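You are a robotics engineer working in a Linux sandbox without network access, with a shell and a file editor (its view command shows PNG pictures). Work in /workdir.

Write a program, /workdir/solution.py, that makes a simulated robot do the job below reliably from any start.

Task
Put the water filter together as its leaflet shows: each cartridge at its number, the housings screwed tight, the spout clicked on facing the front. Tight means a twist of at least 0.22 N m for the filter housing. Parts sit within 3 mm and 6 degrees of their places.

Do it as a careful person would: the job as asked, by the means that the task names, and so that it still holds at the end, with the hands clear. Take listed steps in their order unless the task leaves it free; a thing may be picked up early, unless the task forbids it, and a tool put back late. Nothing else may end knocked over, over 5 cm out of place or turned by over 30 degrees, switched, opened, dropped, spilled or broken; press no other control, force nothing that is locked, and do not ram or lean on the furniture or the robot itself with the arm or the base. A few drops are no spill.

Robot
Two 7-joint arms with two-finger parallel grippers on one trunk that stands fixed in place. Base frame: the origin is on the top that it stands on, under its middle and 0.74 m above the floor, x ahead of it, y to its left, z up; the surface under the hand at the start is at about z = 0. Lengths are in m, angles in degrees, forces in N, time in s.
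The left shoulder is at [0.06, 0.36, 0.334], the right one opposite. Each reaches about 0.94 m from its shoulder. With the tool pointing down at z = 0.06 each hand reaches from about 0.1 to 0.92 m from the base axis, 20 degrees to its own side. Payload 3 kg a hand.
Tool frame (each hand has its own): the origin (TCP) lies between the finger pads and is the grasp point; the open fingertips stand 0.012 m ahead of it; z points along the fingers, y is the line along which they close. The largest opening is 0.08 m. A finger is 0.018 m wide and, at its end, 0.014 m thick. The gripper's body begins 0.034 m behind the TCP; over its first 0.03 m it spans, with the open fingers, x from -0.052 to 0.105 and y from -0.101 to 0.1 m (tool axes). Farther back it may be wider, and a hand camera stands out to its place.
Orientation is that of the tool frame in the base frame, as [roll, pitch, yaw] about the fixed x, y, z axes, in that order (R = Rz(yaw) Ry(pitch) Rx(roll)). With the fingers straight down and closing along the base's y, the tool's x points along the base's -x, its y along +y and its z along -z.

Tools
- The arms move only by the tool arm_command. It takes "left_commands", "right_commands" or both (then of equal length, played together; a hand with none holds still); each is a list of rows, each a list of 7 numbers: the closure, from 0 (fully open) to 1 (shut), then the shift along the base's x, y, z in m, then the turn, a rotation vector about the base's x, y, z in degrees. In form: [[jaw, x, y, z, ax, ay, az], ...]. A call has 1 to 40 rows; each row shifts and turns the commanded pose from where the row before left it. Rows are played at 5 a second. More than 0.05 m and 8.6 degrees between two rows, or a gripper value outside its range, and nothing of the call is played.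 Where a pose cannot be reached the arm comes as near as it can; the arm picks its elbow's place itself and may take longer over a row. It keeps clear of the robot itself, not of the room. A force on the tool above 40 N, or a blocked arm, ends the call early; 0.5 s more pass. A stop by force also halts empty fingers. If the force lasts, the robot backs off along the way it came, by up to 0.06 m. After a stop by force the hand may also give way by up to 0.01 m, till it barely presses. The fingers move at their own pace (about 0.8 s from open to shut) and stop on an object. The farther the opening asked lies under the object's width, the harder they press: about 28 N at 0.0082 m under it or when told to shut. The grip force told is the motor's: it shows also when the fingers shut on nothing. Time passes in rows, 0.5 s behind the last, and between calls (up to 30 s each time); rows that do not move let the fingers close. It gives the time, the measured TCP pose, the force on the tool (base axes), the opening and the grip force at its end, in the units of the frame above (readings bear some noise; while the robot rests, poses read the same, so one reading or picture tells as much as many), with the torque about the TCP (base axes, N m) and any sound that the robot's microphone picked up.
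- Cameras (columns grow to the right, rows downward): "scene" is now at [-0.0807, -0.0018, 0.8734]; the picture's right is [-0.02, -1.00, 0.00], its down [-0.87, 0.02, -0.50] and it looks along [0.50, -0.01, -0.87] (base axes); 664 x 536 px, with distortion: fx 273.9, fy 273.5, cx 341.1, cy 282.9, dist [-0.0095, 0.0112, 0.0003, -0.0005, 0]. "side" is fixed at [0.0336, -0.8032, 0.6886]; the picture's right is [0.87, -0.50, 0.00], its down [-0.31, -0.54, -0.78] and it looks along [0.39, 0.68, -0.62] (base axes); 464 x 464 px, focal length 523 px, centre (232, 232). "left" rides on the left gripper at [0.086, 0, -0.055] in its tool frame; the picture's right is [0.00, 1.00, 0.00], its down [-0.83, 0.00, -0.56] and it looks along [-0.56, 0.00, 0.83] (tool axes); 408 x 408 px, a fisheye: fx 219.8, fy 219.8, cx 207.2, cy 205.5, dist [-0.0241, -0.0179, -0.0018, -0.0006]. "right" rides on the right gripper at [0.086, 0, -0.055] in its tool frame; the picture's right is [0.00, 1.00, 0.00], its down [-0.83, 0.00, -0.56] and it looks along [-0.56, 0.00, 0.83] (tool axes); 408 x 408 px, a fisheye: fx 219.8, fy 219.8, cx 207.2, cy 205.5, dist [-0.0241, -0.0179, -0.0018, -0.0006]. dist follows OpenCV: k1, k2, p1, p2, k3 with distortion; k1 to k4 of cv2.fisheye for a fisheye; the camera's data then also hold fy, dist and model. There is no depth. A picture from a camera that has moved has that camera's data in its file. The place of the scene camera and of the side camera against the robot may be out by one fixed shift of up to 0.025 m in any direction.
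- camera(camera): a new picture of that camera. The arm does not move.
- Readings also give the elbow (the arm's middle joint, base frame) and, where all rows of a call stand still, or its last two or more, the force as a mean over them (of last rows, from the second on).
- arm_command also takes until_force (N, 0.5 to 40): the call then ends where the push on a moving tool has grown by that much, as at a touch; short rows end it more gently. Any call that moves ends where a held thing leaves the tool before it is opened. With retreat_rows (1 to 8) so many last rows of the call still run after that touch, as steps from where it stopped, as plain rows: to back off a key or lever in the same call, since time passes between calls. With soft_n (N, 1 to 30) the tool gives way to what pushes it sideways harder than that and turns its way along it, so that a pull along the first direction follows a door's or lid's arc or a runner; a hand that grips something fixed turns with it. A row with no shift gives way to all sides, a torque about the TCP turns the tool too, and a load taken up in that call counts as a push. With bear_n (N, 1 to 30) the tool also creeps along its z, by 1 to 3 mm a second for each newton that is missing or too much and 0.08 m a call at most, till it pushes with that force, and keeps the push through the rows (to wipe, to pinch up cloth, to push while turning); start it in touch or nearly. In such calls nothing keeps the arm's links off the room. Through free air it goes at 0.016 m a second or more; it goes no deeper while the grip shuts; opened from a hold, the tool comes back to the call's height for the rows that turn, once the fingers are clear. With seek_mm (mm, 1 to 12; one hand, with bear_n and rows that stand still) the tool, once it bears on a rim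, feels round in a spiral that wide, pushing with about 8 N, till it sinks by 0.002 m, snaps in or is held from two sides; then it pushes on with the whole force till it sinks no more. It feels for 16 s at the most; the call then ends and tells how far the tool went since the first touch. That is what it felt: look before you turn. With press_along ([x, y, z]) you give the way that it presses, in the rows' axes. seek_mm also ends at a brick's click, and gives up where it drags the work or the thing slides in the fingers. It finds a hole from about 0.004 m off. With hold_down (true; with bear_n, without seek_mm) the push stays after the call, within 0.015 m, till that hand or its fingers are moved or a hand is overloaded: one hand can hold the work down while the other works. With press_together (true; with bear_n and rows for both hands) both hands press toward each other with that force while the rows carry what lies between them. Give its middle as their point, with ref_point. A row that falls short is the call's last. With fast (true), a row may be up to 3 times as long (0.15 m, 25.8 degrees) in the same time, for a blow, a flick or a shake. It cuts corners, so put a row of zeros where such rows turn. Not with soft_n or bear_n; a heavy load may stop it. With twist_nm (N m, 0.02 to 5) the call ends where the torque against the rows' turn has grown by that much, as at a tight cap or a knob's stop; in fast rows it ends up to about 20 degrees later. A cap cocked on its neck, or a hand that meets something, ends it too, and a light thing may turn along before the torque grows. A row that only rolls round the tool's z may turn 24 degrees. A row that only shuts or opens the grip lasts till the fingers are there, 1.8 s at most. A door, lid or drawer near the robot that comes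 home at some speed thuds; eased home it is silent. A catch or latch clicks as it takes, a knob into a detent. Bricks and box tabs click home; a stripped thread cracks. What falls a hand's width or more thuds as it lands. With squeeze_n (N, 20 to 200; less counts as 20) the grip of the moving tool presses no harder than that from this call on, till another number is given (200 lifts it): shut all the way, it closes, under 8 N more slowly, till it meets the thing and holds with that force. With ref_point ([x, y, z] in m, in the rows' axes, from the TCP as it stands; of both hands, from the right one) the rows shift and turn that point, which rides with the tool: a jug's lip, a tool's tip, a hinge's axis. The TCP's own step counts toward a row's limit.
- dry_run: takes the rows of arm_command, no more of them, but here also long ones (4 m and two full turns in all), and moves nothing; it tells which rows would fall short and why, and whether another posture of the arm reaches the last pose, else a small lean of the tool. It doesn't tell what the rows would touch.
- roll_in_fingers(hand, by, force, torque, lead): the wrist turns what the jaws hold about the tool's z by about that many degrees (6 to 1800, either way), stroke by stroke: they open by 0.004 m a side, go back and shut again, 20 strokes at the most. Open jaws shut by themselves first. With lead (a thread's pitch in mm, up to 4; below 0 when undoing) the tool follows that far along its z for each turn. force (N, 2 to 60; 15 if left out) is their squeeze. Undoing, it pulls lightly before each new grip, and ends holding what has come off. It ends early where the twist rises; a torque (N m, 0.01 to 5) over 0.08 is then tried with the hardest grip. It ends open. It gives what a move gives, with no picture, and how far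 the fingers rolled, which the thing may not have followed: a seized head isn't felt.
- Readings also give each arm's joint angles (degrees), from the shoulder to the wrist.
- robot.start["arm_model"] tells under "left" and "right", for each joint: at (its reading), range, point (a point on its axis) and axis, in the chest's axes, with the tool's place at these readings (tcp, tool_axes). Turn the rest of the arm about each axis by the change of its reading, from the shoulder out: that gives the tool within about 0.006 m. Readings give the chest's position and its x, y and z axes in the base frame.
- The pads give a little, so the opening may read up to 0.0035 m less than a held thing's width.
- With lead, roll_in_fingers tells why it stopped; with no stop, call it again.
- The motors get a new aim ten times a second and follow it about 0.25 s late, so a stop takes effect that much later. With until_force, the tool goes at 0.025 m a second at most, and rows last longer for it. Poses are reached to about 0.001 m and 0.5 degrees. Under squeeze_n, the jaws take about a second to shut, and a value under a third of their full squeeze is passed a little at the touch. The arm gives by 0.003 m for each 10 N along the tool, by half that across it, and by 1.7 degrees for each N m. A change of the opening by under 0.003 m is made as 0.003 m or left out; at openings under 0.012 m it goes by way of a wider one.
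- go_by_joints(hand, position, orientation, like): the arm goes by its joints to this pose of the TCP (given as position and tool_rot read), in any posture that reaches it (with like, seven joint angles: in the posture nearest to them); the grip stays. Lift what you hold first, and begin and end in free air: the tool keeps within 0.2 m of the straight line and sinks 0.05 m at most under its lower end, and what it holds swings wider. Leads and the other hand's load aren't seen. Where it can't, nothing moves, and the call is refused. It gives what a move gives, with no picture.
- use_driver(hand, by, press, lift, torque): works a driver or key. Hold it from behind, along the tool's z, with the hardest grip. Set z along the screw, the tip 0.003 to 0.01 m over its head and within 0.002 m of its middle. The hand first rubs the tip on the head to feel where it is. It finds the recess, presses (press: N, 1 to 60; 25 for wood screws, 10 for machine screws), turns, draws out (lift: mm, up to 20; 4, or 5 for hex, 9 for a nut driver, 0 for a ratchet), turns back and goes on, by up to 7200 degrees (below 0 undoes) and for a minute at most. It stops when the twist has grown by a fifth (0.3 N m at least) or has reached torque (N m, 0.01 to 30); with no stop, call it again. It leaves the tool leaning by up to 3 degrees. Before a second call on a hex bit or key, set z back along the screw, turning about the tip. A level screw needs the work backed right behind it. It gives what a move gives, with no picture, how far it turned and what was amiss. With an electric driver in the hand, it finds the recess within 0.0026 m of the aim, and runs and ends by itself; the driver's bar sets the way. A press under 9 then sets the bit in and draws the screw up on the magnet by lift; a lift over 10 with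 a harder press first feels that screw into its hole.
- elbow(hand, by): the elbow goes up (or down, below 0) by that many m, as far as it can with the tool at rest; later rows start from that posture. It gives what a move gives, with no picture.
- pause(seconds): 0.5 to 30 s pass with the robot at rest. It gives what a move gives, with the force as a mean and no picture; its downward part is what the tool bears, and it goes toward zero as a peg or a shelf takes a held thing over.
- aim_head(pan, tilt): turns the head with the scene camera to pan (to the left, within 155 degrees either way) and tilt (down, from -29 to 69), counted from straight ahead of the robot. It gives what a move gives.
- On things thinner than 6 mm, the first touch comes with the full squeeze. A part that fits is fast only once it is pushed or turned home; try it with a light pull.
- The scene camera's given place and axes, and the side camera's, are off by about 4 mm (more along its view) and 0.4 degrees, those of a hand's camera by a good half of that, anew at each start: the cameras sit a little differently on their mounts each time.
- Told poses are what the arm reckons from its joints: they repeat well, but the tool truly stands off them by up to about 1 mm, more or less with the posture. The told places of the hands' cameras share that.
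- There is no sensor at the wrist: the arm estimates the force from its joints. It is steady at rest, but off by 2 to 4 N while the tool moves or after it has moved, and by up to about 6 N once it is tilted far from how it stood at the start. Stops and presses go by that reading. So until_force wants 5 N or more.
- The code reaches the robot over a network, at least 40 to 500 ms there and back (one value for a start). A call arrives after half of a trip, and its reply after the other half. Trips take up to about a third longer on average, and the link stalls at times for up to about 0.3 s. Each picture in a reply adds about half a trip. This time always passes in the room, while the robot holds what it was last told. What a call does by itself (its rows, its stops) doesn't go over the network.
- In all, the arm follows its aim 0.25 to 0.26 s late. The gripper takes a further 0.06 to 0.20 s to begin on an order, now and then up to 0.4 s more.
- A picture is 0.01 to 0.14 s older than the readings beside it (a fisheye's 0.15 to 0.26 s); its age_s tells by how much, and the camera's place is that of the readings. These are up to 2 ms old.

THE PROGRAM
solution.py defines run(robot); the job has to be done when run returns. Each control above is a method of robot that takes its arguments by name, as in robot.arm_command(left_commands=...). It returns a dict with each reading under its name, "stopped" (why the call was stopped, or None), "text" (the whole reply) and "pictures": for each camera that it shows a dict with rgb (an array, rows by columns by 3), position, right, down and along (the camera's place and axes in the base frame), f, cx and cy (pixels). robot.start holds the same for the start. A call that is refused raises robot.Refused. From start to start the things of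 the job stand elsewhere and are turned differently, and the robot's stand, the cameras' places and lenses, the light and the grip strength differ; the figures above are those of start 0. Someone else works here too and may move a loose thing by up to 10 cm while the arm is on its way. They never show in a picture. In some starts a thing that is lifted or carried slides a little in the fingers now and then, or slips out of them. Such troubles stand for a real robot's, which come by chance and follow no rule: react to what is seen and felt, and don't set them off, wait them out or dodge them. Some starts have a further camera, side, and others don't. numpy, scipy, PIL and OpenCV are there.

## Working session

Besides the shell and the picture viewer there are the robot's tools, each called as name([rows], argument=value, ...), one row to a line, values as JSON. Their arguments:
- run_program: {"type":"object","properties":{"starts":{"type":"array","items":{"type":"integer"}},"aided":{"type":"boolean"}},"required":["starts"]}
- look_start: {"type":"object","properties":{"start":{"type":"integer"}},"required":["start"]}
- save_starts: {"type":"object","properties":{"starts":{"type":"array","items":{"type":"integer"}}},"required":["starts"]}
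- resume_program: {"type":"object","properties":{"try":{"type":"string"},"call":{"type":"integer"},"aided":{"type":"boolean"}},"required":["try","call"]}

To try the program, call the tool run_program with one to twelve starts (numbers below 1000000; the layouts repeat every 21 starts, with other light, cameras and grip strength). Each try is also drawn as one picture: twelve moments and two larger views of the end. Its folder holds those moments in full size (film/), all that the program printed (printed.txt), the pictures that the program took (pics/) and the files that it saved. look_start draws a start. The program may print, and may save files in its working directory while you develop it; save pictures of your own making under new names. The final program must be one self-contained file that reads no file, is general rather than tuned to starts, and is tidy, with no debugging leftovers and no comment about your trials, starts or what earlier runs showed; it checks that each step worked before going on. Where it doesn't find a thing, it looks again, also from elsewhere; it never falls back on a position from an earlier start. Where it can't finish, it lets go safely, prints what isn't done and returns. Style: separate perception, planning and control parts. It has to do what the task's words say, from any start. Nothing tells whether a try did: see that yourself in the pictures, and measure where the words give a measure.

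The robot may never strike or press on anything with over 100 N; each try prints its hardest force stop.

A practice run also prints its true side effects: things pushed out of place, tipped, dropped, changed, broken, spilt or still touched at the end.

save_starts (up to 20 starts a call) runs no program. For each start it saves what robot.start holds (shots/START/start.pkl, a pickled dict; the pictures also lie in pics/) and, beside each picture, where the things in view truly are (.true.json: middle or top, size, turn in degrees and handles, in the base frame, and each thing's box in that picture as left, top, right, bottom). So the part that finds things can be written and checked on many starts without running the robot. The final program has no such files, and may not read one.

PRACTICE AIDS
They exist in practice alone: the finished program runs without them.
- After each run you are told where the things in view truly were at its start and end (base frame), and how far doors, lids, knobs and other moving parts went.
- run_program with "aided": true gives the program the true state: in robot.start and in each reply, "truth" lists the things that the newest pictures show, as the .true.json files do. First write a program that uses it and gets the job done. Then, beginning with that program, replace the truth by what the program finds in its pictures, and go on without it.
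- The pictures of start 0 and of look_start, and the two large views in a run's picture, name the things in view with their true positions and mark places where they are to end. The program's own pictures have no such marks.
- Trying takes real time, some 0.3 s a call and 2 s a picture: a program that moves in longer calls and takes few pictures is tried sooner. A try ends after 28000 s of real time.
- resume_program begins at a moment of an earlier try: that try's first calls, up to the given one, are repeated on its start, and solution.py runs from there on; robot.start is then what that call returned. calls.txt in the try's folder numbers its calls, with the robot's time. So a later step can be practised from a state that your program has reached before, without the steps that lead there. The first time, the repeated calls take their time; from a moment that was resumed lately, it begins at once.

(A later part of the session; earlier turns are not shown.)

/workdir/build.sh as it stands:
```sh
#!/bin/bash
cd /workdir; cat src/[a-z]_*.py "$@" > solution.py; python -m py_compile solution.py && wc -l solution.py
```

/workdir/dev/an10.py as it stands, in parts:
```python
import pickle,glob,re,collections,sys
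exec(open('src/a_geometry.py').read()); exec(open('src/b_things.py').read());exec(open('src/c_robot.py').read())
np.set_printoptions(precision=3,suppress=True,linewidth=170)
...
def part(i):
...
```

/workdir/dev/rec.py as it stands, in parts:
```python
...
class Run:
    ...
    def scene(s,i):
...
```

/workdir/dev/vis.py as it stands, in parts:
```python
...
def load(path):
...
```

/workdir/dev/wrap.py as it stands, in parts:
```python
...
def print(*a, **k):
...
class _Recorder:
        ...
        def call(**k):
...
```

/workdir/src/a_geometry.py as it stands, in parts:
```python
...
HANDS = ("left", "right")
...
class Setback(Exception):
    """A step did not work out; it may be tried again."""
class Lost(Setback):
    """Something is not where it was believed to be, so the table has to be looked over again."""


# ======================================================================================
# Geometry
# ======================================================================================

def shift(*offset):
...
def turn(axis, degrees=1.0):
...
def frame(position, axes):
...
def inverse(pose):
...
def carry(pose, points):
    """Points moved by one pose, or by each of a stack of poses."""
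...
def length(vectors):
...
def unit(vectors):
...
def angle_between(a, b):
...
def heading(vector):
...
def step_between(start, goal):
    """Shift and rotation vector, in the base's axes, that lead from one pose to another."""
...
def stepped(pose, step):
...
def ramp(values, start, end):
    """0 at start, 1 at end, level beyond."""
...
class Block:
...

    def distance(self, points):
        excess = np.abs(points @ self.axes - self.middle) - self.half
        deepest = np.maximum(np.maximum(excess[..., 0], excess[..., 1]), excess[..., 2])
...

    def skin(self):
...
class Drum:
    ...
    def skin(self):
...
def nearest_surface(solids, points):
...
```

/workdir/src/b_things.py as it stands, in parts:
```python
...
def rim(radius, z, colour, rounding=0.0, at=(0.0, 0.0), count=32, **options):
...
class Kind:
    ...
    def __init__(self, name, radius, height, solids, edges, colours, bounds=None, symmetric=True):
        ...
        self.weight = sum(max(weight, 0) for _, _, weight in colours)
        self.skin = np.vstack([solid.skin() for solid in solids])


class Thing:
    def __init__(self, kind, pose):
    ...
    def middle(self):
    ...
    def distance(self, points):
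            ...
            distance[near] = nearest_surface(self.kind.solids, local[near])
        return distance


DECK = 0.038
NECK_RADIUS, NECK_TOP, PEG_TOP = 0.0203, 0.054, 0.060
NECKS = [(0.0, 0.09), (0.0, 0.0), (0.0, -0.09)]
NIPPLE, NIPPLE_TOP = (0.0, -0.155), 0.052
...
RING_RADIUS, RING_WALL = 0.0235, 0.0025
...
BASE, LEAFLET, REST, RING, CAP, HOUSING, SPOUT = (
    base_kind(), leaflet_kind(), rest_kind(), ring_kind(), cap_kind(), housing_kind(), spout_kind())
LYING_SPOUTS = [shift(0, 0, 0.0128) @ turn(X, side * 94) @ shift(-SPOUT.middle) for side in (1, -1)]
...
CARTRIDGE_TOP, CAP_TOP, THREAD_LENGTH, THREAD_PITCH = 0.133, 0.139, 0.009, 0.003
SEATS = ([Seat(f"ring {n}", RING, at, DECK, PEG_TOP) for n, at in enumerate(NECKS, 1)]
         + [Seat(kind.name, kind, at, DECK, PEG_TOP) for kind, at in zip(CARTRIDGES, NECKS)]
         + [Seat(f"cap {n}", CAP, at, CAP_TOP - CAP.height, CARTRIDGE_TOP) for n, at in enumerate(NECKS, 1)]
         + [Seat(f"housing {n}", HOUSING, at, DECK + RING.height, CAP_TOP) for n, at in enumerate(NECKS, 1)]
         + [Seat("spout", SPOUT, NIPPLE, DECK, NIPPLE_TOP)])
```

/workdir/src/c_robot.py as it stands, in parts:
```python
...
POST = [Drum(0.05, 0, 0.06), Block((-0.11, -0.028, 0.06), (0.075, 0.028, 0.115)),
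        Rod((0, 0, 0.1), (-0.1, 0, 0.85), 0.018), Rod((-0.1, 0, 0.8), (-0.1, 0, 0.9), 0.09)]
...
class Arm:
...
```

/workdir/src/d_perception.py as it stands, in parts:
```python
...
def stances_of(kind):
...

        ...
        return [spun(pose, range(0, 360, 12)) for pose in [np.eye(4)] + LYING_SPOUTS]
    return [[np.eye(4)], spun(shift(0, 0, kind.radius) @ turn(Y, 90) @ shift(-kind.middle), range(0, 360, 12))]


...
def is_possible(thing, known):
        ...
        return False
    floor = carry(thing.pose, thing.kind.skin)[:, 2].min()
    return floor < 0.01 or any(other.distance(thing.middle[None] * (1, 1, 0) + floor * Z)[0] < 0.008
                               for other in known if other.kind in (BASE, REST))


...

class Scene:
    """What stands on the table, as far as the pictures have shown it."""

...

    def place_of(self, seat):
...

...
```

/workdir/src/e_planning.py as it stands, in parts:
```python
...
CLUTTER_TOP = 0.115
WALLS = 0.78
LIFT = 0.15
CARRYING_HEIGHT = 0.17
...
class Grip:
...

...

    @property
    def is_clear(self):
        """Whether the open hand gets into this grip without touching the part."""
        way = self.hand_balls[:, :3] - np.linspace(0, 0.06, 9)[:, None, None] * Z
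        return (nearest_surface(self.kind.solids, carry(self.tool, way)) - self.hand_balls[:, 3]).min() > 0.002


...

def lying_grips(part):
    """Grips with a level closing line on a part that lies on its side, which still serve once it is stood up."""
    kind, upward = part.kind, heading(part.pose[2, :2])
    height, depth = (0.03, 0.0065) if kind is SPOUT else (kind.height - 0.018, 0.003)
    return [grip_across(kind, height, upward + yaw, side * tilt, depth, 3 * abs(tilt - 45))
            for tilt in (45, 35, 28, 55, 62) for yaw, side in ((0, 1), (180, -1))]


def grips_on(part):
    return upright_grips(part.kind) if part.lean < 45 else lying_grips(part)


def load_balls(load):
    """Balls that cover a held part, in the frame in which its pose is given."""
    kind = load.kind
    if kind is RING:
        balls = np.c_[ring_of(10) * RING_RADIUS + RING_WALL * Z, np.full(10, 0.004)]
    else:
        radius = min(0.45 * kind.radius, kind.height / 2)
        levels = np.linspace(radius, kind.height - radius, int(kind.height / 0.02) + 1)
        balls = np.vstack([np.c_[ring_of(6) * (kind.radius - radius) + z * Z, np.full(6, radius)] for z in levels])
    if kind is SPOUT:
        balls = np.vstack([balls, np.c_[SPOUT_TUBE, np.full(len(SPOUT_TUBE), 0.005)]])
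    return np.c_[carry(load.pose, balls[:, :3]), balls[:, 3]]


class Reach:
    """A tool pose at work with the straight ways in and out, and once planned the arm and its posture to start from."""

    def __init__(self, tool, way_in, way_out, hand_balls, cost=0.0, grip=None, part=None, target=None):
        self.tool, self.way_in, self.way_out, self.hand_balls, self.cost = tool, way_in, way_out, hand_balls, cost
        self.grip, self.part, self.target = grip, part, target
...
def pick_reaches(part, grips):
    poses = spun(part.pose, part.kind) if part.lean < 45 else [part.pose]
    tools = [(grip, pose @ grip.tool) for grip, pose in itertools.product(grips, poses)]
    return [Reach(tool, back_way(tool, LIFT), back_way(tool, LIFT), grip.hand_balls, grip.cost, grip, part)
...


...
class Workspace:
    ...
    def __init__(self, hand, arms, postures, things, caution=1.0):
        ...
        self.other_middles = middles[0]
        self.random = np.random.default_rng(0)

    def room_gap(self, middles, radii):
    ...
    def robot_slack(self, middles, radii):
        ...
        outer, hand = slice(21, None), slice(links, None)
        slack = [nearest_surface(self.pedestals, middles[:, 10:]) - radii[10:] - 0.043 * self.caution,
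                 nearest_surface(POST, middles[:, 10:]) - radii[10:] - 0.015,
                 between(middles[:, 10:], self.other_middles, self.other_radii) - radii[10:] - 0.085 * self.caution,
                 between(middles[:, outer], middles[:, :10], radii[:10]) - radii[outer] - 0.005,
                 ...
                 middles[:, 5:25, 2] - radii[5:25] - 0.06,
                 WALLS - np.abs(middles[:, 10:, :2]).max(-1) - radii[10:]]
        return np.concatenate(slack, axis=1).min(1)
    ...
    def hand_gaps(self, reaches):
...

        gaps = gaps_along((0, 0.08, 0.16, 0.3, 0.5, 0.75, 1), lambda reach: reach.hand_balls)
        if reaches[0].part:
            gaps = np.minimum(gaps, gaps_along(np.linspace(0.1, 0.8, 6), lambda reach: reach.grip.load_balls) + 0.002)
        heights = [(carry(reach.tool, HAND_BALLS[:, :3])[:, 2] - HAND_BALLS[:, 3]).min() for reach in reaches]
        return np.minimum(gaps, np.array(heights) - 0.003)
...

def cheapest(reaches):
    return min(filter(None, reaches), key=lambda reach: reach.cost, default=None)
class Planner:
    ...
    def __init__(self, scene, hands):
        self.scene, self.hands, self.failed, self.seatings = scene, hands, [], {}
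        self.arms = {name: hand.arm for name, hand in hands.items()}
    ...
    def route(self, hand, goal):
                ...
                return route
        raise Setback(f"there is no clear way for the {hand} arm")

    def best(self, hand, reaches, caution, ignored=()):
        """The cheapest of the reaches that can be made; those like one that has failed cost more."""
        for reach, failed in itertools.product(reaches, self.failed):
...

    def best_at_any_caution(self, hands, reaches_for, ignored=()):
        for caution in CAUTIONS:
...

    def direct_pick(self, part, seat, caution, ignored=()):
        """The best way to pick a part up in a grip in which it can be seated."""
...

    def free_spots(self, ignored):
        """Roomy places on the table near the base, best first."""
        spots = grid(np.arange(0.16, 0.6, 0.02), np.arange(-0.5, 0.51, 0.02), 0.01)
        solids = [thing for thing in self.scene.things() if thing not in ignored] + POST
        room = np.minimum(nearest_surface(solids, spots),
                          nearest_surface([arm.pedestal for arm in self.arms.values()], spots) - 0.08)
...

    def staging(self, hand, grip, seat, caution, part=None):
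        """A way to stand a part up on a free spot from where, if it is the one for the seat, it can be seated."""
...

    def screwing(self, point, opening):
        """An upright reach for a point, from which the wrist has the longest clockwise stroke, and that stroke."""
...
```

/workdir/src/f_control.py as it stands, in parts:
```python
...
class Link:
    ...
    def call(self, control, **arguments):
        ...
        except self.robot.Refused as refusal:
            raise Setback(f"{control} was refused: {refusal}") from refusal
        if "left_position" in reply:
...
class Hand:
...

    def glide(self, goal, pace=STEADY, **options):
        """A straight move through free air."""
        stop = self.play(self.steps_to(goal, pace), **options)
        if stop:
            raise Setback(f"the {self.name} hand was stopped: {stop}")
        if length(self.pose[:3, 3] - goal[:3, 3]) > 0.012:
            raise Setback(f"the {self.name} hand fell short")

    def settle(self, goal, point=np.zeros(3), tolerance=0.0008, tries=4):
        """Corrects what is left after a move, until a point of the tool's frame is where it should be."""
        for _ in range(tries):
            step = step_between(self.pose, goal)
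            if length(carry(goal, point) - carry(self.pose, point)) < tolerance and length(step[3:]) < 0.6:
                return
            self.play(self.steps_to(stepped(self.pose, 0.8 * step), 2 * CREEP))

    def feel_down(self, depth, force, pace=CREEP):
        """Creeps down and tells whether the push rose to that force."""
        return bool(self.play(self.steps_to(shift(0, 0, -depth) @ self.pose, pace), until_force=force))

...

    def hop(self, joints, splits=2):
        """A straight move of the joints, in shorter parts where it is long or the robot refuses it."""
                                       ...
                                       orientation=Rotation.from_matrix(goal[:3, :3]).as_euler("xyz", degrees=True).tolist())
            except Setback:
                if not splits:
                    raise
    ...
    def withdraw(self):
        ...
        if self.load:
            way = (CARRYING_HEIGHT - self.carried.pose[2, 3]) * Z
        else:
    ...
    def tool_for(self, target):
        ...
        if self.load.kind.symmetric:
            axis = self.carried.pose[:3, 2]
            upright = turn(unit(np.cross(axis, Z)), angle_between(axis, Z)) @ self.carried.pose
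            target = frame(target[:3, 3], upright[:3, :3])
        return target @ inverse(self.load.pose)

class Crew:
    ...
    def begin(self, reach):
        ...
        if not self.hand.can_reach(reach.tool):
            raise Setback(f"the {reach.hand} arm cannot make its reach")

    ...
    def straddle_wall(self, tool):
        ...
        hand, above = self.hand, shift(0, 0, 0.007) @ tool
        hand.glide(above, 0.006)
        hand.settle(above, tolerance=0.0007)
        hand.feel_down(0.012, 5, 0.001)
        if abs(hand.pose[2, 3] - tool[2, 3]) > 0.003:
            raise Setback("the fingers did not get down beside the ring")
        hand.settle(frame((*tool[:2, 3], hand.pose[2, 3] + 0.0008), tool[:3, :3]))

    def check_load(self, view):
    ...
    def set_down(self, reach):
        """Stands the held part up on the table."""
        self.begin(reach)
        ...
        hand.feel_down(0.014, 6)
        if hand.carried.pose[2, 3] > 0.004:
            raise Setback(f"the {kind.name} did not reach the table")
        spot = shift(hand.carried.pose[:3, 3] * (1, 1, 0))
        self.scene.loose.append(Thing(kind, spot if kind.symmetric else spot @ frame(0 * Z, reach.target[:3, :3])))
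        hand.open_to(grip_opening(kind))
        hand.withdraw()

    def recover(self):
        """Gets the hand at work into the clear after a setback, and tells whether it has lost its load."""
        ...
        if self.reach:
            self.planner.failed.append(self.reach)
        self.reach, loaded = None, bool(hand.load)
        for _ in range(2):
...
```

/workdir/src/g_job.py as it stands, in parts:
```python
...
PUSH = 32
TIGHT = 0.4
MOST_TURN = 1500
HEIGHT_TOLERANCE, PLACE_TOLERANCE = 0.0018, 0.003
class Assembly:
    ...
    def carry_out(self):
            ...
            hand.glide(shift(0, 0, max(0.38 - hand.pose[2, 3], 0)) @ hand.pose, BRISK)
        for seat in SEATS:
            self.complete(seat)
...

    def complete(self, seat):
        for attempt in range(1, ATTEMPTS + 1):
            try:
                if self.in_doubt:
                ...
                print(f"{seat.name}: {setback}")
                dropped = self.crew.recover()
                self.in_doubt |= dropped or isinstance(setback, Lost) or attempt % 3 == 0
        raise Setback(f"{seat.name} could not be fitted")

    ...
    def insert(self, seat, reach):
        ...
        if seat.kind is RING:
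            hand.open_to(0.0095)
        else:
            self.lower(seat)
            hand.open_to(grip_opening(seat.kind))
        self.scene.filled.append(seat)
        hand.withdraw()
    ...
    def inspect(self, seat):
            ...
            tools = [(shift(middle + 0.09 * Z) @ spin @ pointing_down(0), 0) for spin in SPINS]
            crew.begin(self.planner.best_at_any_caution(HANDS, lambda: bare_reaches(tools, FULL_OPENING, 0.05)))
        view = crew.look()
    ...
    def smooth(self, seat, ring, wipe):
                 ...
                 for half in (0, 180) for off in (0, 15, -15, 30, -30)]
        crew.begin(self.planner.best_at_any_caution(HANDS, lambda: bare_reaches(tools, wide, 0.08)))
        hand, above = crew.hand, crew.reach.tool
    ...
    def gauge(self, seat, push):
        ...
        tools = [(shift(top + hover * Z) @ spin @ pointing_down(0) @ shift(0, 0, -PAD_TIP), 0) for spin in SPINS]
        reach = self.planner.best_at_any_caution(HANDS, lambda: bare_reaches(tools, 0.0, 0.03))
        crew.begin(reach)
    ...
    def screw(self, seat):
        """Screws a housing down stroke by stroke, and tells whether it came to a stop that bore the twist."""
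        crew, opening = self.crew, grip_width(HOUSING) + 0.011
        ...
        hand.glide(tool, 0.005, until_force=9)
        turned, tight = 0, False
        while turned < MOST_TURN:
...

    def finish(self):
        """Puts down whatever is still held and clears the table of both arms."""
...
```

```bash
cd /workdir && cat > dev/x2.py <<'E'


def run(robot):
    link = Link(robot); hand = Hand("right", link); hand.closure = 1 - 0.063 / 0.08
    def show(tag):
        rep = link.call("camera", camera="right"); p = hand.pose[:3, 3]
        x = min((x for x in rep["truth"] if "housing" in x["name"]), key=lambda x: length((x["centre"] - p)[:2]))
        b = [x for x in rep["truth"] if "base" in x["name"]]
        print(tag, "tool", (p * 1e3).round(1), hand.read("tool_rot"), "gap", hand.gap, "F", hand.read("ft_force"), hand.read("moment")[2], "housing", x["centre"], x["yaw"], [(x["centre"], x["yaw"]) for x in b])
    print(hand.feel_down(0.012, 30, 0.001)); show("down")
    ay = hand.pose[:3, 1]; O = np.zeros(3)
    for s in (1, -1, -1, 1):
        print(hand.play([np.r_[O, s * 1.5 * ay]] * 4)); show("pitch")
    print(hand.play([np.r_[0.001 * Z, 0, 0, 0]] * 12, until_force=10)); show("up")
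E
./build.sh dev/x2.py
```

```text
1968 solution.py
```

resume_program(try="026_start5", call=480, aided=true)

```text
start 5: the program ran to its end; ended at 785 s after 12 calls; force stops 0; side effects: none; picture: runs/036_start5/film.png
truly, at the start (base frame, m): sealing ring middle [0.327, 0.199, 0.021], turned -91.0 degrees; sediment cartridge middle [0.413, 0.285, 0.048], turned -106.0 degrees; end cap middle [0.241, -0.348, 0.007], turned 11.0 degrees; sealing ring middle [0.399, 0.198, 0.021], turned -91.0 degrees; carbon cartridge middle [0.236, 0.307, 0.048], turned 165.0 degrees; end cap middle [0.187, -0.227, 0.007], turned 93.0 degrees; sealing ring middle [0.471, 0.197, 0.021], turned -91.0 degrees; block cartridge middle [0.332, 0.479, 0.048], turned 36.0 degrees; end cap middle [0.218, -0.506, 0.007], turned 27.0 degrees; filter housing middle [0.299, -0.277, 0.052], turned -105.0 degrees; filter housing middle [0.387, -0.263, 0.052], turned -87.0 degrees; filter housing middle [0.518, -0.205, 0.026], turned 15.0 degrees; filter spout middle [0.485, -0.11, 0.031], turned -143.0 degrees; filter leaflet middle [0.641, 0.067, 0.133], turned -91.0 degrees; seal rest middle [0.399, 0.198, 0.009], turned -91.0 degrees
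truly, at the end (base frame, m): sealing ring middle [0.315, -0.117, 0.041], turned -178.0 degrees; sediment cartridge middle [0.315, 0.062, 0.086], turned -136.0 degrees; sealing ring middle [0.315, -0.028, 0.04], turned -107.0 degrees; carbon cartridge middle [0.315, -0.028, 0.086], turned 179.0 degrees; end cap middle [0.316, -0.118, 0.132], turned 107.0 degrees; sealing ring middle [0.315, 0.062, 0.04], turned -137.0 degrees; block cartridge middle [0.316, -0.118, 0.086], turned -99.0 degrees; filter housing middle [0.315, -0.028, 0.095], turned 175.0 degrees; filter housing middle [0.315, 0.062, 0.095], turned -48.0 degrees; filter housing middle [0.518, -0.205, 0.026], turned 15.0 degrees; filter spout middle [0.485, -0.11, 0.031], turned -143.0 degrees; water filter base middle [0.315, -0.043, 0.03], turned -90.0 degrees; seal rest middle [0.4, 0.198, 0.009], turned -91.0 degrees; filter leaflet middle [0.641, 0.067, 0.133], turned -91.0 degrees
True
down tool [311.8 -24.7 135.4] [-179.     0.  -121.2] gap 0.0616 F [-8.9  2.8 -0.7] -0.19 housing [0.315, -0.028, 0.095] 175.0 [([0.315, -0.043, 0.03], -90.0)]
None
pitch tool [313.4 -25.3 136.4] [-179.7   -5.3 -121.2] gap 0.0617 F [-9.8  3.4  2.2] -0.22 housing [0.317, -0.028, 0.096] 175.0 [([0.316, -0.043, 0.031], -90.0)]
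None
pitch tool [315.9 -27.5 134.9] [-179.9   -0.4 -121.1] gap 0.0629 F [-1.2  0.5 -1.5] -0.06 housing [0.315, -0.028, 0.095] 175.0 [([0.315, -0.043, 0.03], -90.0)]
None
pitch tool [315.7 -27.8 135.6] [-179.5    5.8 -121.1] gap 0.0629 F [-0.8 -2.1 -1.6] -0.14 housing [0.315, -0.028, 0.095] 175.0 [([0.315, -0.043, 0.03], -90.0)]
None
pitch tool [315.5 -27.  135.2] [-179.6   -0.2 -121.1] gap 0.0629 F [-1.4 -1.9 -0.4] -0.09 housing [0.315, -0.028, 0.095] 175.0 [([0.315, -0.043, 0.03], -90.0)]
None
up tool [315.6 -27.  147. ] [-179.6   -0.2 -121.1] gap 0.0629 F [-0.7 -1.2 -1.3] -0.15 housing [0.315, -0.028, 0.095] 175.0 [([0.315, -0.043, 0.03], -90.0)]
```

```bash
cd /workdir && cp -r src /tmp/src_before_ctx && cat dev/sub.py && cat > /tmp/ed1.py <<'E'
import re
def edit(path, pairs):
    s = open(path).read()
    for old, new in pairs:
        if isinstance(old, tuple):
            a = s.index(old[0]); b = s.index(old[1], a) if old[1] else len(s); s = s[:a] + new + s[b:]
        else:
            assert s.count(old) == 1, (path, s.count(old), old); s = s.replace(old, new)
    open(path, 'w').write(s)
E
cp /tmp/ed1.py dev/ed.py
cat > /tmp/e.py <<'E'
exec(open('/workdir/dev/ed.py').read())
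edit('src/a_geometry.py', [('''so the table has to be looked over again."""
''', '''so the table has to be looked over again."""


class Barred(Setback):
    """An arm cannot get where it was meant to go."""
''')])
edit('src/b_things.py', [
('''        self.skin = np.vstack([solid.skin() for solid in solids])
''', '''        self.skin = np.vstack([solid.skin() for solid in solids])
        self.lying = shift(0, 0, radius) @ turn(Y, 90) @ shift(-self.middle)
        self.inverted = shift(0, 0, height) @ turn(X, 180)
'''),
('''    def distance(self, points):
        local = carry''', '''    @property
    def floor(self):
        return carry(self.pose, self.kind.skin)[:, 2].min()

    def distance(self, points):
        local = carry'''),
])
edit('src/d_perception.py', [
('spun(shift(0, 0, kind.radius) @ turn(Y, 90) @ shift(-kind.middle), range(0, 360, 12))', 'spun(kind.lying, range(0, 360, 12))'),
('''    floor = carry(thing.pose, thing.kind.skin)[:, 2].min()
    return floor < 0.01 or any(other.distance(thing.middle[None] * (1, 1, 0) + floor * Z)[0] < 0.008
                               for other in known if other.kind in (BASE, REST))
''', '''    return thing.floor < 0.01 or any(thing.rests_on(other) for other in known if other.kind in (BASE, REST))
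'''),
])
edit('src/b_things.py', [
('''        return distance

''', '''        return distance

    def rests_on(self, other):
        return other.distance(self.middle[None] * (1, 1, 0) + self.floor * Z)[0] < 0.008 < self.floor

''')])
edit('src/e_planning.py', [
('WALLS = 0.78\n', 'CORNER_FROM_BASE, NEAREST_CORNER = (0.46, -0.85), (0.72, -0.72)\n'),
(('def lying_grips(part):', 'def load_balls'), '''def lying_grips(part):
    """Grips with a level closing line on a part that lies on its side. The slanted ones serve to stand it up."""
    kind, upward = part.kind, heading(part.pose[2, :2])
    depth = 0.0065 if kind in (SPOUT, CAP) else 0.003

    def height(tilt):
        if kind is CAP:
            return 0.0025 + pad_drop(tilt, depth)
        return 0.03 if kind is SPOUT else kind.height - 0.018 if tilt < 65 else 0.55 * kind.height

    costs = {tilt: 3 * abs(tilt - 45) for tilt in (45, 35, 28, 55, 62)} | {90: 0, 72: 60, 108: 60, 125: 120}
    return [grip_across(kind, height(tilt), upward + yaw, side * tilt, depth, cost)
            for tilt, cost in costs.items() for yaw, side in ((0, 1), (180, -1))]


def grips_on(part):
    if part.lean > 135:
        return [Grip(part.kind, part.kind.inverted @ grip.tool, grip.cost) for grip in upright_grips(part.kind)]
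    return upright_grips(part.kind) if part.lean < 45 else lying_grips(part)


def resting_poses(grip, upright):
    """Poses over the origin in which a part can be stood up, or laid down, from that grip."""
    if upright:
        stances = [np.eye(4)]
    else:
        stances = LYING_SPOUTS if grip.kind is SPOUT else [grip.kind.lying @ turn(Z, -heading(grip.tool[:2, 2]))]
    return [spin @ stance for stance in stances if (stance @ grip.tool)[2, 2] < STEEPEST for spin in SPINS]


'''),
('''    poses = spun(part.pose, part.kind) if part.lean < 45 else [part.pose]
''', '''    poses = [part.pose] if 45 < part.lean < 135 else spun(part.pose, part.kind)
'''),
('''        self.random = np.random.default_rng(0)
''', '''        self.corner = things[0].pose[:2, 3] + CORNER_FROM_BASE if things else NEAREST_CORNER
        self.random = np.random.default_rng(0)
'''),
('''        slack = [nearest_surface(self.pedestals''', '''        walls = np.minimum(self.corner[0] - middles[:, 10:, 0], middles[:, 10:, 1] - self.corner[1])
        slack = [nearest_surface(self.pedestals'''),
('- radii[10:] - 0.085 * self.caution,', '- radii[10:] - 0.05 - 0.035 * self.caution,'),
('WALLS - np.abs(middles[:, 10:, :2]).max(-1) - radii[10:]]', 'walls - radii[10:] - 0.02 * self.caution]'),
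('''        gaps = gaps_along((0, 0.08, 0.16, 0.3, 0.5, 0.75, 1), lambda reach: reach.hand_balls)
        if reaches[0].part:
            gaps = np.minimum(gaps, gaps_along(np.linspace(0.1, 0.8, 6), lambda reach: reach.grip.load_balls) + 0.002)
''', '''        part = reaches[0].part
        first = 0.02 if part and part.kind is RING else 0
        gaps = gaps_along((first, 0.08, 0.16, 0.3, 0.5, 0.75, 1), lambda reach: reach.hand_balls)
        if part:
            gaps = np.minimum(gaps, gaps_along(np.linspace(0.1, 0.8, 6), lambda reach: reach.grip.load_balls) + 0.005)
'''),
('self.scene, self.hands, self.failed, self.seatings = scene, hands, [], {}', 'self.scene, self.hands, self.failed, self.barred, self.seatings = scene, hands, [], [], {}'),
('raise Setback(f"there is no clear way for the {hand} arm")', 'raise Barred(f"there is no clear way for the {hand} arm")'),
(('''        """The cheapest of the reaches that can be made; those''', '    def best_at_any_caution'), '''        """The cheapest of the reaches that can be made. Those like one that has failed cost more or are left out."""
        def like(reach, others):
            return [other for other in others if other.hand == hand and length(reach.tool[:3, 3] - other.tool[:3, 3]) < 0.03]

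        reaches = [copy.copy(reach) for reach in reaches if not like(reach, self.barred)]
        for reach in reaches:
            for failed in like(reach, self.failed):
                reach.cost += 300 * ramp(length(step_between(reach.tool, failed.tool)[3:]), 60, 10)
        return cheapest(self.workspace(hand, caution, ignored).workable(reaches))

'''),
(('    def best_at_any_caution', '    def is_clear'), '''    def best_of_both(self, reaches):
        found = (cheapest(self.best(hand, reaches, caution) for hand in HANDS) for caution in CAUTIONS)
        return next(filter(None, found), None)

    def out_of_the_way(self, part):
        """A part and the rest under it do not count as obstacles to picking it up."""
        return [part] + [thing for thing in self.scene.fixtures if thing.kind is REST and part.rests_on(thing)]

'''),
(('    def direct_pick', '    def free_spots'), '''    def picking(self, hand, part, grips, caution, ignored=()):
        return self.best(hand, pick_reaches(part, grips), caution, self.out_of_the_way(part) + list(ignored))

    def direct_pick(self, part, seat, caution, ignored=()):
        """The best way to pick a part up in a grip in which it can be seated."""
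        picks = []
        for hand in HANDS:
            grips = [copy.copy(grip) for grip in grips_on(part) if self.seating(hand, grip, seat, caution)]
            for grip in grips:
                grip.cost += self.seating(hand, grip, seat, caution).cost
            picks.append(self.picking(hand, part, grips, caution, ignored))
        return cheapest(picks)

'''),
('''    def free_spots(self, ignored):''', '''    def free_spots(self):'''),
('''        solids = [thing for thing in self.scene.things() if thing not in ignored] + POST
        room = np.minimum(nearest_surface(solids, spots),''', '''        room = np.minimum(nearest_surface(self.scene.things() + POST, spots),'''),
(('    def staging', '    def screwing'), '''    def leads_on(self, part, seat, caution, ignored):
        """Whether a part that stands there could be seated, or one that lies there could be stood up."""
        if part.lean < 45:
            return bool(self.direct_pick(part, seat, caution, ignored))
        slanted = [grip for grip in grips_on(part) if resting_poses(grip, upright=True)]
        return any(self.picking(hand, part, slanted, caution, ignored) for hand in HANDS)

    def staging(self, hand, grip, seat, caution, upright, part=None):
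        """A way to stand or lay a part on a free spot; the one for the seat has to be of use there."""
        for spot in self.free_spots():
            reaches = place_reaches(grip, [shift(spot) @ pose for pose in resting_poses(grip, upright)])
            for _ in range(1 if upright and grip.kind.symmetric else 4):
                reach = self.best(hand, reaches, caution, [part])
                if not reach:
                    break
                if not fits(grip.kind, seat) or self.leads_on(Thing(grip.kind, reach.target), seat, caution, [part]):
                    return reach
                reaches = [other for other in reaches if length(step_between(other.target, reach.target)[3:]) > 40]
        return None

    def staged_pick(self, part, seat, caution, upright=True):
        """The best way to pick a part up in a grip in which it can be put down elsewhere."""
        grips = {hand: [grip for grip in grips_on(part) if resting_poses(grip, upright)] for hand in HANDS}
        for _ in range(8):
            pick = cheapest(self.picking(hand, part, grips[hand], caution) for hand in HANDS)
            if not pick or self.staging(pick.hand, pick.grip, seat, caution, upright, part):
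                return pick
            grips[pick.hand].remove(pick.grip)
        return None

    def relaid_pick(self, part, seat, caution):
        """The same for a part that cannot be stood up from where it is, and is laid down another way first."""
        return self.staged_pick(part, seat, caution, upright=False) if part.lean > 45 else None

    def clearing_pick(self, part, seat, caution):
        """The best way to pick up a neighbour that keeps the hands from a part, or else one that stands close to it."""
        def frees(other):
            return any(self.picking(hand, part, grips_on(part), caution, [other]) for hand in HANDS)

        neighbours = sorted((other for other in self.scene.loose if other is not part),
                            key=lambda other: length(other.middle - part.middle))[:3]
        close = [other for other in neighbours if length(other.middle - part.middle) < 0.11]
        picks = (plan(other, seat, caution) for other in [*filter(frees, neighbours), *close]
                 for plan in (self.staged_pick, self.relaid_pick))
        return next(filter(None, picks), None)

    def next_pick(self, seat):
        """The best way to get a part for a seat; one that lies on that seat has to be the one."""
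        parts, self.seatings = [part for part in self.scene.loose if part.kind is seat.kind], {}
        parts = [part for part in parts if length((part.middle - self.scene.place_of(seat)[:3, 3])[:2]) < 0.03] or parts
        for plan, caution in by_preference((self.direct_pick, self.staged_pick, self.relaid_pick, self.clearing_pick)):
            pick = cheapest(plan(part, seat, caution) for part in parts)
            if pick:
                return pick
        raise Lost(f"no {seat.kind.name} is within reach")

    def next_place(self, hand, seat):
        """The way to seat what a hand holds, with True, or else to put it down on the table, with False."""
        load, self.seatings = self.hands[hand].load, {}
        grip = Grip(load.kind, inverse(load.pose))
        for goal, caution in by_preference(["seated"] * fits(load.kind, seat) + ["upright", "lying"]):
            if goal == "seated":
                reach = self.seating(hand, grip, seat, caution)
            else:
                reach = self.staging(hand, grip, seat, caution, goal == "upright")
            if reach:
                return reach, goal == "seated"
        raise Setback(f"there is no place for the {load.kind.name}")

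'''),
('''def cheapest(reaches):''', '''def by_preference(plans):
    """Plans paired with degrees of caution: a longer way round is better than the closest squeeze."""
    return [*itertools.product(plans, CAUTIONS[:-1]), *itertools.product(plans, CAUTIONS[-1:])]


def cheapest(reaches):'''),
])
edit('src/f_control.py', [
('raise Setback(f"{control} was refused: {refusal}") from refusal', 'raise Barred(f"{control} was refused: {refusal}") from refusal'),
(('    def glide', '    def feel_down'), '''    def glide(self, goal, pace=STEADY, **options):
        """A straight move through free air."""
        for _ in range(2):
            stop = self.play(self.steps_to(goal, pace), **options)
            if stop:
                raise Setback(f"the {self.name} hand was stopped: {stop}")
            if length(self.pose[:3, 3] - goal[:3, 3]) < 0.006:
                return
        raise Barred(f"the {self.name} hand fell short")

    def settle(self, goal, point=np.zeros(3), tolerance=0.0008, tries=4):
        """Corrects what is left after a move, until a point of the tool's frame is where it should be."""
        for _ in range(tries):
            step = step_between(self.pose, goal)
            there = length(carry(goal, point) - carry(self.pose, point)) < tolerance and length(step[3:]) < 0.6
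            if there or self.play(self.steps_to(stepped(self.pose, 0.8 * step), 2 * CREEP), until_force=12):
                return

'''),
('''    def hop(self''', '''    def let_go(self, opening):
        """Opens the fingers around a mounted part. One that has caught on it is rocked free."""
        self.open_to(opening)
        for tilt in (6, 9, 12):
            if self.gap < opening - 0.0011:
                self.rock(tilt)

    def rock(self, tilt):
        step = np.r_[0, 0, 0, tilt / 4 * self.pose[:3, 1]]
        self.play([step] * 4 + [-step] * 8 + [step] * 4)

    def hop(self'''),
('            except Setback:\n                if not splits', '            except Barred:\n                if not splits'),
('(CARRYING_HEIGHT - self.carried.pose[2, 3]) * Z', '(CARRYING_HEIGHT - self.carried.floor) * Z'),
('''            axis = self.carried.pose[:3, 2]
            upright = turn(unit(np.cross(axis, Z)), angle_between(axis, Z)) @ self.carried.pose
            target = frame(target[:3, 3], upright[:3, :3])
''', '''            axis, wanted = self.carried.pose[:3, 2], target[:3, 2]
            aligned = turn(unit(np.cross(axis, wanted)), angle_between(axis, wanted)) @ self.carried.pose
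            target = frame(target[:3, 3], aligned[:3, :3])
'''),
('raise Setback(f"the {reach.hand} arm cannot make its reach")', 'raise Barred(f"the {reach.hand} arm cannot make its reach")'),
('        hand.glide(above, 0.006)\n', '        hand.glide(above, 0.005, until_force=9)\n'),
('''        if abs(hand.pose[2, 3] - tool[2, 3]) > 0.003:
            raise Setback("the fingers did not get down beside the ring")
        hand.settle(frame((*tool[:2, 3], hand.pose[2, 3] + 0.0008), tool[:3, :3]))
''', '''        if hand.pose[2, 3] > tool[2, 3] + 0.003:
            raise Setback("the fingers did not get down beside the ring")
        hand.settle(frame((*tool[:2, 3], max(hand.pose[2, 3] + 0.0008, tool[2, 3] - 0.002)), tool[:3, :3]))

    def drop_ring(self):
        """Lets a ring fall around the neck under it. One that clings to the inner finger is stripped off on the rim."""
        hand, ring, start = self.hand, self.hand.load, self.hand.pose
        inward = unit((hand.carried.middle - start[:3, 3]) * (1, 1, 0))
        hand.open_to(0.0095)
        clinging = Thing(RING, shift(0, np.sign(ring.middle[1]) * (hand.gap / 2 - RING_WALL), 0) @ ring.pose)
        for tilt in (6, 10):
            if not is_in_hand(clinging, hand.pose, self.look()):
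                return
            hand.glide(stepped(start, np.r_[-0.004 * inward, tilt * np.cross(Z, inward)]), 0.003)
            hand.feel_down(0.01, 5)
            hand.glide(start, 0.003)
'''),
('"""Stands the held part up on the table."""', '"""Puts the held part down on the table."""'),
('''        if hand.carried.pose[2, 3] > 0.004:
            raise Setback(f"the {kind.name} did not reach the table")
        spot = shift(hand.carried.pose[:3, 3] * (1, 1, 0))
        self.scene.loose.append(Thing(kind, spot if kind.symmetric else spot @ frame(0 * Z, reach.target[:3, :3])))
''', '''        if hand.carried.floor > 0.004:
            raise Setback(f"the {kind.name} did not reach the table")
        self.scene.loose.append(Thing(kind, frame((*hand.carried.pose[:2, 3], reach.target[2, 3]), reach.target[:3, :3])))
'''),
('''    def recover(self):''', '''    def recover(self, setback):'''),
('''            self.planner.failed.append(self.reach)
''', '''            (self.planner.barred if isinstance(setback, Barred) else self.planner.failed).append(self.reach)
'''),
])
edit('src/d_perception.py', [
('''class Scene:''', '''def is_in_hand(load, tool, view):
    """Whether the hand's own camera shows a part just there in the tool's frame."""
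    return judged(Thing(load.kind, tool @ load.pose), [view], [], ON_SEAT[:2] + (0.001, 2.0, 2.0, 1.0), 0.002)[0] > 0.4


class Scene:''')])
edit('src/g_job.py', [
('TIGHT = 0.4\n', 'TIGHT, SCREW_PACE = 0.45, 6\n'),
('''    def complete(self, seat):
''', '''    def complete(self, seat):
        self.planner.barred.clear()
'''),
('''                dropped = self.crew.recover()
                self.in_doubt |= dropped or isinstance(setback, Lost) or attempt % 3 == 0
''', '''                dropped = self.crew.recover(setback)
                self.in_doubt |= dropped or isinstance(setback, Lost) or attempt % 3 == 0
                if not isinstance(setback, Barred):
                    self.planner.barred.clear()
'''),
('''            hand.open_to(0.0095)
        else:
            self.lower(seat)
            hand.open_to(grip_opening(seat.kind))
''', '''            crew.drop_ring()
        else:
            self.lower(seat)
            hand.let_go(grip_opening(seat.kind))
'''),
('self.planner.best_at_any_caution(HANDS, lambda: bare_reaches(tools, FULL_OPENING, 0.05))', 'self.planner.best_of_both(bare_reaches(tools, FULL_OPENING, 0.05))'),
('self.planner.best_at_any_caution(HANDS, lambda: bare_reaches(tools, wide, 0.08))', 'self.planner.best_of_both(bare_reaches(tools, wide, 0.08))'),
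('self.planner.best_at_any_caution(HANDS, lambda: bare_reaches(tools, 0.0, 0.03))', 'self.planner.best_of_both(bare_reaches(tools, 0.0, 0.03))'),
('''"""Screws a housing down stroke by stroke, and tells whether it came to a stop that bore the twist."""''',
 '''"""Screws a housing down stroke by stroke, and tells whether it came to a stop that bore the twist in two grips."""'''),
(('        turned, tight = 0, False', '    def finish'), '''        stroke, turned, stops = min(stroke, SCREW_PACE * (MOST_ROWS - 1)), 0, 0
        while turned < MOST_TURN:
            hand.settle(tool)
            hand.clamp(SQUEEZE)
            if not hand.grips(HOUSING):
                hand.open_to(opening)
                raise Setback("the fingers missed the housing")
            start = hand.pose, hand.joints
            stopped = hand.roll(stroke, THREAD_PITCH * stroke / 360, SCREW_PACE, twist_nm=TIGHT)
            rolled = hand.rolled_since(*start)
            hand.let_go(opening)
            turned, stops = turned + max(rolled, 45), (stops * (rolled < 20) + 1 if stopped else 0)
            if stops == 2:
                break
            hand.roll(-rolled, hand.pose[2, 3] - tool[2, 3])
        for tilt in (6, 9, 12):
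            if not hand.play(hand.steps_to(shift(0, 0, 0.025) @ tool, CREEP), until_force=10):
                break
            hand.rock(tilt)
        hand.withdraw()
        return stops == 2

'''),
('                crew.recover()', '                crew.recover(setback)'),
])
E
python /tmp/e.py && ./build.sh && sed -i 's/    for seat in SEATS:/    for seat in SEATS:/; s/sc.loose.append(Thing(r.part.kind,shift(p.target\[:3,3\]) if r.part.kind.symmetric else p.target)); line.append(.STAGED.)/sc.loose.append(Thing(r.part.kind,p.target)); line.append("STAGED" if p.target[2,2]>0.5 else "RELAID")/' dev/plan_test.py && (OPENBLAS_NUM_THREADS=1 timeout 550 python dev/plan_test.py 1 2 3 4 > /tmp/pt1.txt 2>&1 & OPENBLAS_NUM_THREADS=1 timeout 550 python dev/plan_test.py 5 6 12 7 > /tmp/pt2.txt 2>&1; wait); cat /tmp/pt1.txt /tmp/pt2.txt | grep -E "==|STAGED|RELAID|FAIL|LYING|Error|Traceback" | cut -c1-330
```

```text
import glob
def sub(old, new, count=1):
    hits=[p for p in sorted(glob.glob('/workdir/src/[a-z]_*.py')) if old in open(p).read()]
    assert len(hits)==1, (hits, old)
    s=open(hits[0]).read(); assert count!=1 or s.count(old)==1, ('ambiguous', old); open(hits[0],'w').write(s.replace(old,new))
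def between(start, end, new):
    hits=[p for p in sorted(glob.glob('/workdir/src/[a-z]_*.py')) if start in open(p).read()]
    assert len(hits)==1, (hits, start)
    s=open(hits[0]).read(); assert s.count(start)==1,('ambiguous',start); i=s.index(start); j=s.index(end,i+len(start)) if end else len(s)
    open(hits[0],'w').write(s[:i]+new+s[j:])
2044 solution.py
== layout 1 13
   housing 3 1.8s housing LYING <r [ 225. -121.   28.] tilt 35 yaw -18 c292>1 -> <r [322.  31. 131.] tilt -55 yaw 150 c101>1 | screw <r [320.  32. 137.] tilt 0 yaw -120 c183> 255
   spout 11.8s spout LYING <l [475.  27.  17.] tilt 5 yaw -113 c123>1 -> <l [501. -99.  19.] tilt 4 yaw -135 c108>1 | RELAID | spout LYING <r [501. -99.  19.] tilt -4 yaw 45 c84>1 -> <r [501. -99.  19.] tilt -4 yaw 60 c62>1 | RELAID | spout LYING <r [501. -99.  19.] tilt -4 yaw 60 c63>1 -> <r [500. -99.  19.] tilt -4 yaw 75 c64>
Traceback (most recent call last):
IndexError: list index out of range
Traceback (most recent call last):
IndexError: list index out of range
```

```bash
cd /workdir && tail -12 /tmp/pt1.txt | cut -c1-200; tail -8 /tmp/pt2.txt | cut -c1-200; cat dev/truthlib.py; ls shots
```

```text
   cap 1 3.3s cap <r [ 532. -186.   14.] tilt 0 yaw 60 c206>1 -> <r [320. 212. 140.] tilt 0 yaw 105 c116>1
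   cap 2 2.7s cap <r [ 392. -191.   14.] tilt 0 yaw 90 c183>1 -> <r [320. 122. 140.] tilt 0 yaw 120 c103>1
   cap 3 2.5s cap <r [ 209. -320.   17.] tilt 48 yaw 30 c477>1 -> <r [324.  30. 142.] tilt 48 yaw -30 c111>1
   housing 1 4.3s housing <r [ 315. -122.   91.] tilt 0 yaw 60 c196>1 -> <r [320. 212. 134.] tilt 0 yaw 75 c108>1 | screw <r [320. 212. 137.] tilt 0 yaw -120 c213> 225
   housing 2 3.3s housing <r [562. -51.  91.] tilt 0 yaw 60 c174>1 -> <r [320. 122. 134.] tilt 0 yaw 105 c65>1 | screw <r [320. 122. 137.] tilt 0 yaw -90 c213> 265
   housing 3 1.8s housing LYING <r [ 225. -121.   28.] tilt 35 yaw -18 c292>1 -> <r [322.  31. 131.] tilt -55 yaw 150 c101>1 | screw <r [320.  32. 137.] tilt 0 yaw -120 c183> 255
   spout 11.8s spout LYING <l [475.  27.  17.] tilt 5 yaw -113 c123>1 -> <l [501. -99.  19.] tilt 4 yaw -135 c108>1 | RELAID | spout LYING <r [501. -99.  19.] tilt -4 yaw 45 c84>1 -> <r [501. -99.  19
Traceback (most recent call last):
  File "/workdir/dev/plan_test.py", line 9, in <module>
    sc=Scene(); sc.base=[t for t in T if t.kind is BASE][0]; sc.fixtures=[t for t in T if t.kind in (LEAFLET,REST)]; sc.loose=[t for t in T if t.kind not in (BASE,LEAFLET,REST)]
                        ~~~~~~~~~~~~~~~~~~~~~~~~~~~~~~~~^^^
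IndexError: list index out of range
Traceback (most recent call last):
  File "/workdir/dev/plan_test.py", line 9, in <module>
    sc=Scene(); sc.base=[t for t in T if t.kind is BASE][0]; sc.fixtures=[t for t in T if t.kind in (LEAFLET,REST)]; sc.loose=[t for t in T if t.kind not in (BASE,LEAFLET,REST)]
                        ~~~~~~~~~~~~~~~~~~~~~~~~~~~~~~~~^^^
IndexError: list index out of range
def true_things(items):
    out=[]
    for t in items:
        n=t['name']; c=np.array(t['centre'],float); yaw=t['yaw']; tilt=t['tilt']
        if 'base' in n: th=Thing(BASE,shift(c[0],c[1],0)@turn(Z,yaw+90)@shift(0,0.0152,0))
        elif 'leaflet' in n: th=Thing(LEAFLET,shift(c[0],c[1],0)@turn(Z,yaw+90)@shift(-0.0965,0,0))
        elif 'rest' in n: th=Thing(REST,shift(c[0],c[1],0)@turn(Z,yaw+90))
        elif 'spout' in n:
            if tilt<45: th=Thing(SPOUT,shift(c)@turn(Z,yaw+90)@shift(0.0245,0,-0.0315))
            else: th=Thing(SPOUT,shift(c)@turn(Z,yaw+LYING_SPOUT[0])@turn(X,LYING_SPOUT[1]*tilt)@shift(0.0245,0,-0.0315))
        else:
            k={'sealing':RING,'sediment':CARTRIDGES[0],'carbon':CARTRIDGES[1],'block':CARTRIDGES[2],'end':CAP,'filter':HOUSING}[n.split()[0]]
            th=Thing(k,shift(c)@(turn(Z,yaw+LYING_TURN)@turn(X,tilt) if tilt>45 else np.eye(4))@shift(0,0,-k.height/2))
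        th.item=t; out.append(th)
    return out
LYING_TURN=90; LYING_SPOUT=(60,1)
0
1
10
11
12
13
14
15
16
17
18
19
2
20
21
22
23
3
4
5
6
7
8
9
```

```bash
cd /workdir && cat > dev/plan_run.py <<'E'
# the planner on a scene that a run has recorded:  plan_run.py run [look index | -1] [seat count]
exec(open('/workdir/dev/rec.py').read())
class FH:
    def __init__(s,n,start): s.arm=Arm(n,start); s.load=None; s.gap=0.05; s.name=n
def sh(a): return '<%s %s tilt %.0f yaw %.0f c%.0f>' % (a.hand[0], (a.tool[:3, 3] * 1e3).round(), angle_between(-a.tool[:3, 2], Z) * np.sign(a.tool[2, 0] + 1e-9), heading(-a.tool[:2, 0]), a.cost)
def setup(path,i=-1):
    R=Run(path); i=R.looks[i]['index'] if i<0 else i; sc=R.scene(i); H={n:FH(n,R.record[0][2]) for n in HANDS}; P=Planner(sc,H)
    for n in HANDS: H[n].joints=P.parking[n]
    return R,sc,H,P
def play(sc,H,P,count=13):
    for seat in [s for s in SEATS if s not in sc.filled][:count]:
        t0=time.time(); line=[]
        try:
            for k in range(5):
                r=P.next_pick(seat); h=H[r.hand]
                for n in HANDS:
                    if n!=r.hand: H[n].joints=P.parking[n]
                n1=len(P.route(r.hand,r.joints)); h.joints=r.joints; sc.loose.remove(r.part); h.load=Thing(r.part.kind,inverse(r.grip.tool))
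                p,seated=P.next_place(r.hand,seat); n2=len(P.route(r.hand,p.joints)); h.joints=p.joints; h.load=None
                line.append('%s%s %s%d -> %s%d'%(r.part.kind.name,' LYING' if r.part.lean>45 else '',sh(r),n1,sh(p),n2))
                if seated: break
                sc.loose.append(Thing(r.part.kind,p.target)); line[-1]+=" STAGED" if p.target[2,2]>0.5 else " RELAID"
        except Setback as e: line.append('FAIL %s'%e); [setattr(h,'load',None) for h in H.values()]
        sc.filled.append(seat)
        print('  ',seat.name,'%.1fs'%(time.time()-t0),'\n        '.join(line),flush=True)
if __name__=='__main__' and len(sys.argv)>1:
    R,sc,H,P=setup(sys.argv[1],int(sys.argv[2]) if len(sys.argv)>2 else -1); play(sc,H,P,int(sys.argv[3]) if len(sys.argv)>3 else 13)
E
export OPENBLAS_NUM_THREADS=1; (timeout 500 python dev/plan_run.py runs/026_start1 > /tmp/a.txt 2>&1; timeout 300 python dev/plan_run.py runs/026_start4 -1 1 >> /tmp/a.txt 2>&1 ) & timeout 500 python dev/plan_run.py runs/026_start2 > /tmp/b.txt 2>&1; timeout 200 python dev/plan_run.py runs/026_start5 -1 1 >> /tmp/b.txt 2>&1; wait; cat /tmp/a.txt /tmp/b.txt | cut -c1-200
```

```text
   spout 3.0s spout LYING <l [435.  57.  19.] tilt 4 yaw -142 c157>1 -> <l [501. -99.  19.] tilt 4 yaw -135 c108>1 RELAID
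        spout LYING <r [ 498. -102.   17.] tilt 49 yaw -135 c629>1 -> <r [319. -37.  73.] tilt -45 yaw 90 c236>2
   cap 3 9.0s housing <r [ 308. -312.   91.] tilt 28 yaw 15 c167>1 -> <r [161.  60.  91.] tilt 28 yaw -0 c94>1 STAGED
        cap <r [ 231. -318.   17.] tilt 38 yaw 15 c339>1 -> <r [ 323. -116.  142.] tilt 38 yaw 30 c78>1
   housing 3 5.0s housing LYING <l [ 338. -211.   29.] tilt -0 yaw -71 c154>1 -> <l [ 319. -275.   29.] tilt 0 yaw -75 c113>1 RELAID
        housing LYING <r [ 311. -246.   29.] tilt 28 yaw 105 c308>1 -> <r [271. -70. 130.] tilt -62 yaw 120 c139>2
   spout 1.5s FAIL no spout is within reach
   housing 2 4.2s housing LYING <r [ 524. -206.   29.] tilt 18 yaw 14 c237>1 -> <r [ 324. -396.   29.] tilt 18 yaw 45 c186>1 RELAID
        housing LYING <r [ 345. -375.   29.] tilt 28 yaw 45 c392>1 -> <r [ 500. -418.  130.] tilt -62 yaw 152 c226>2
```

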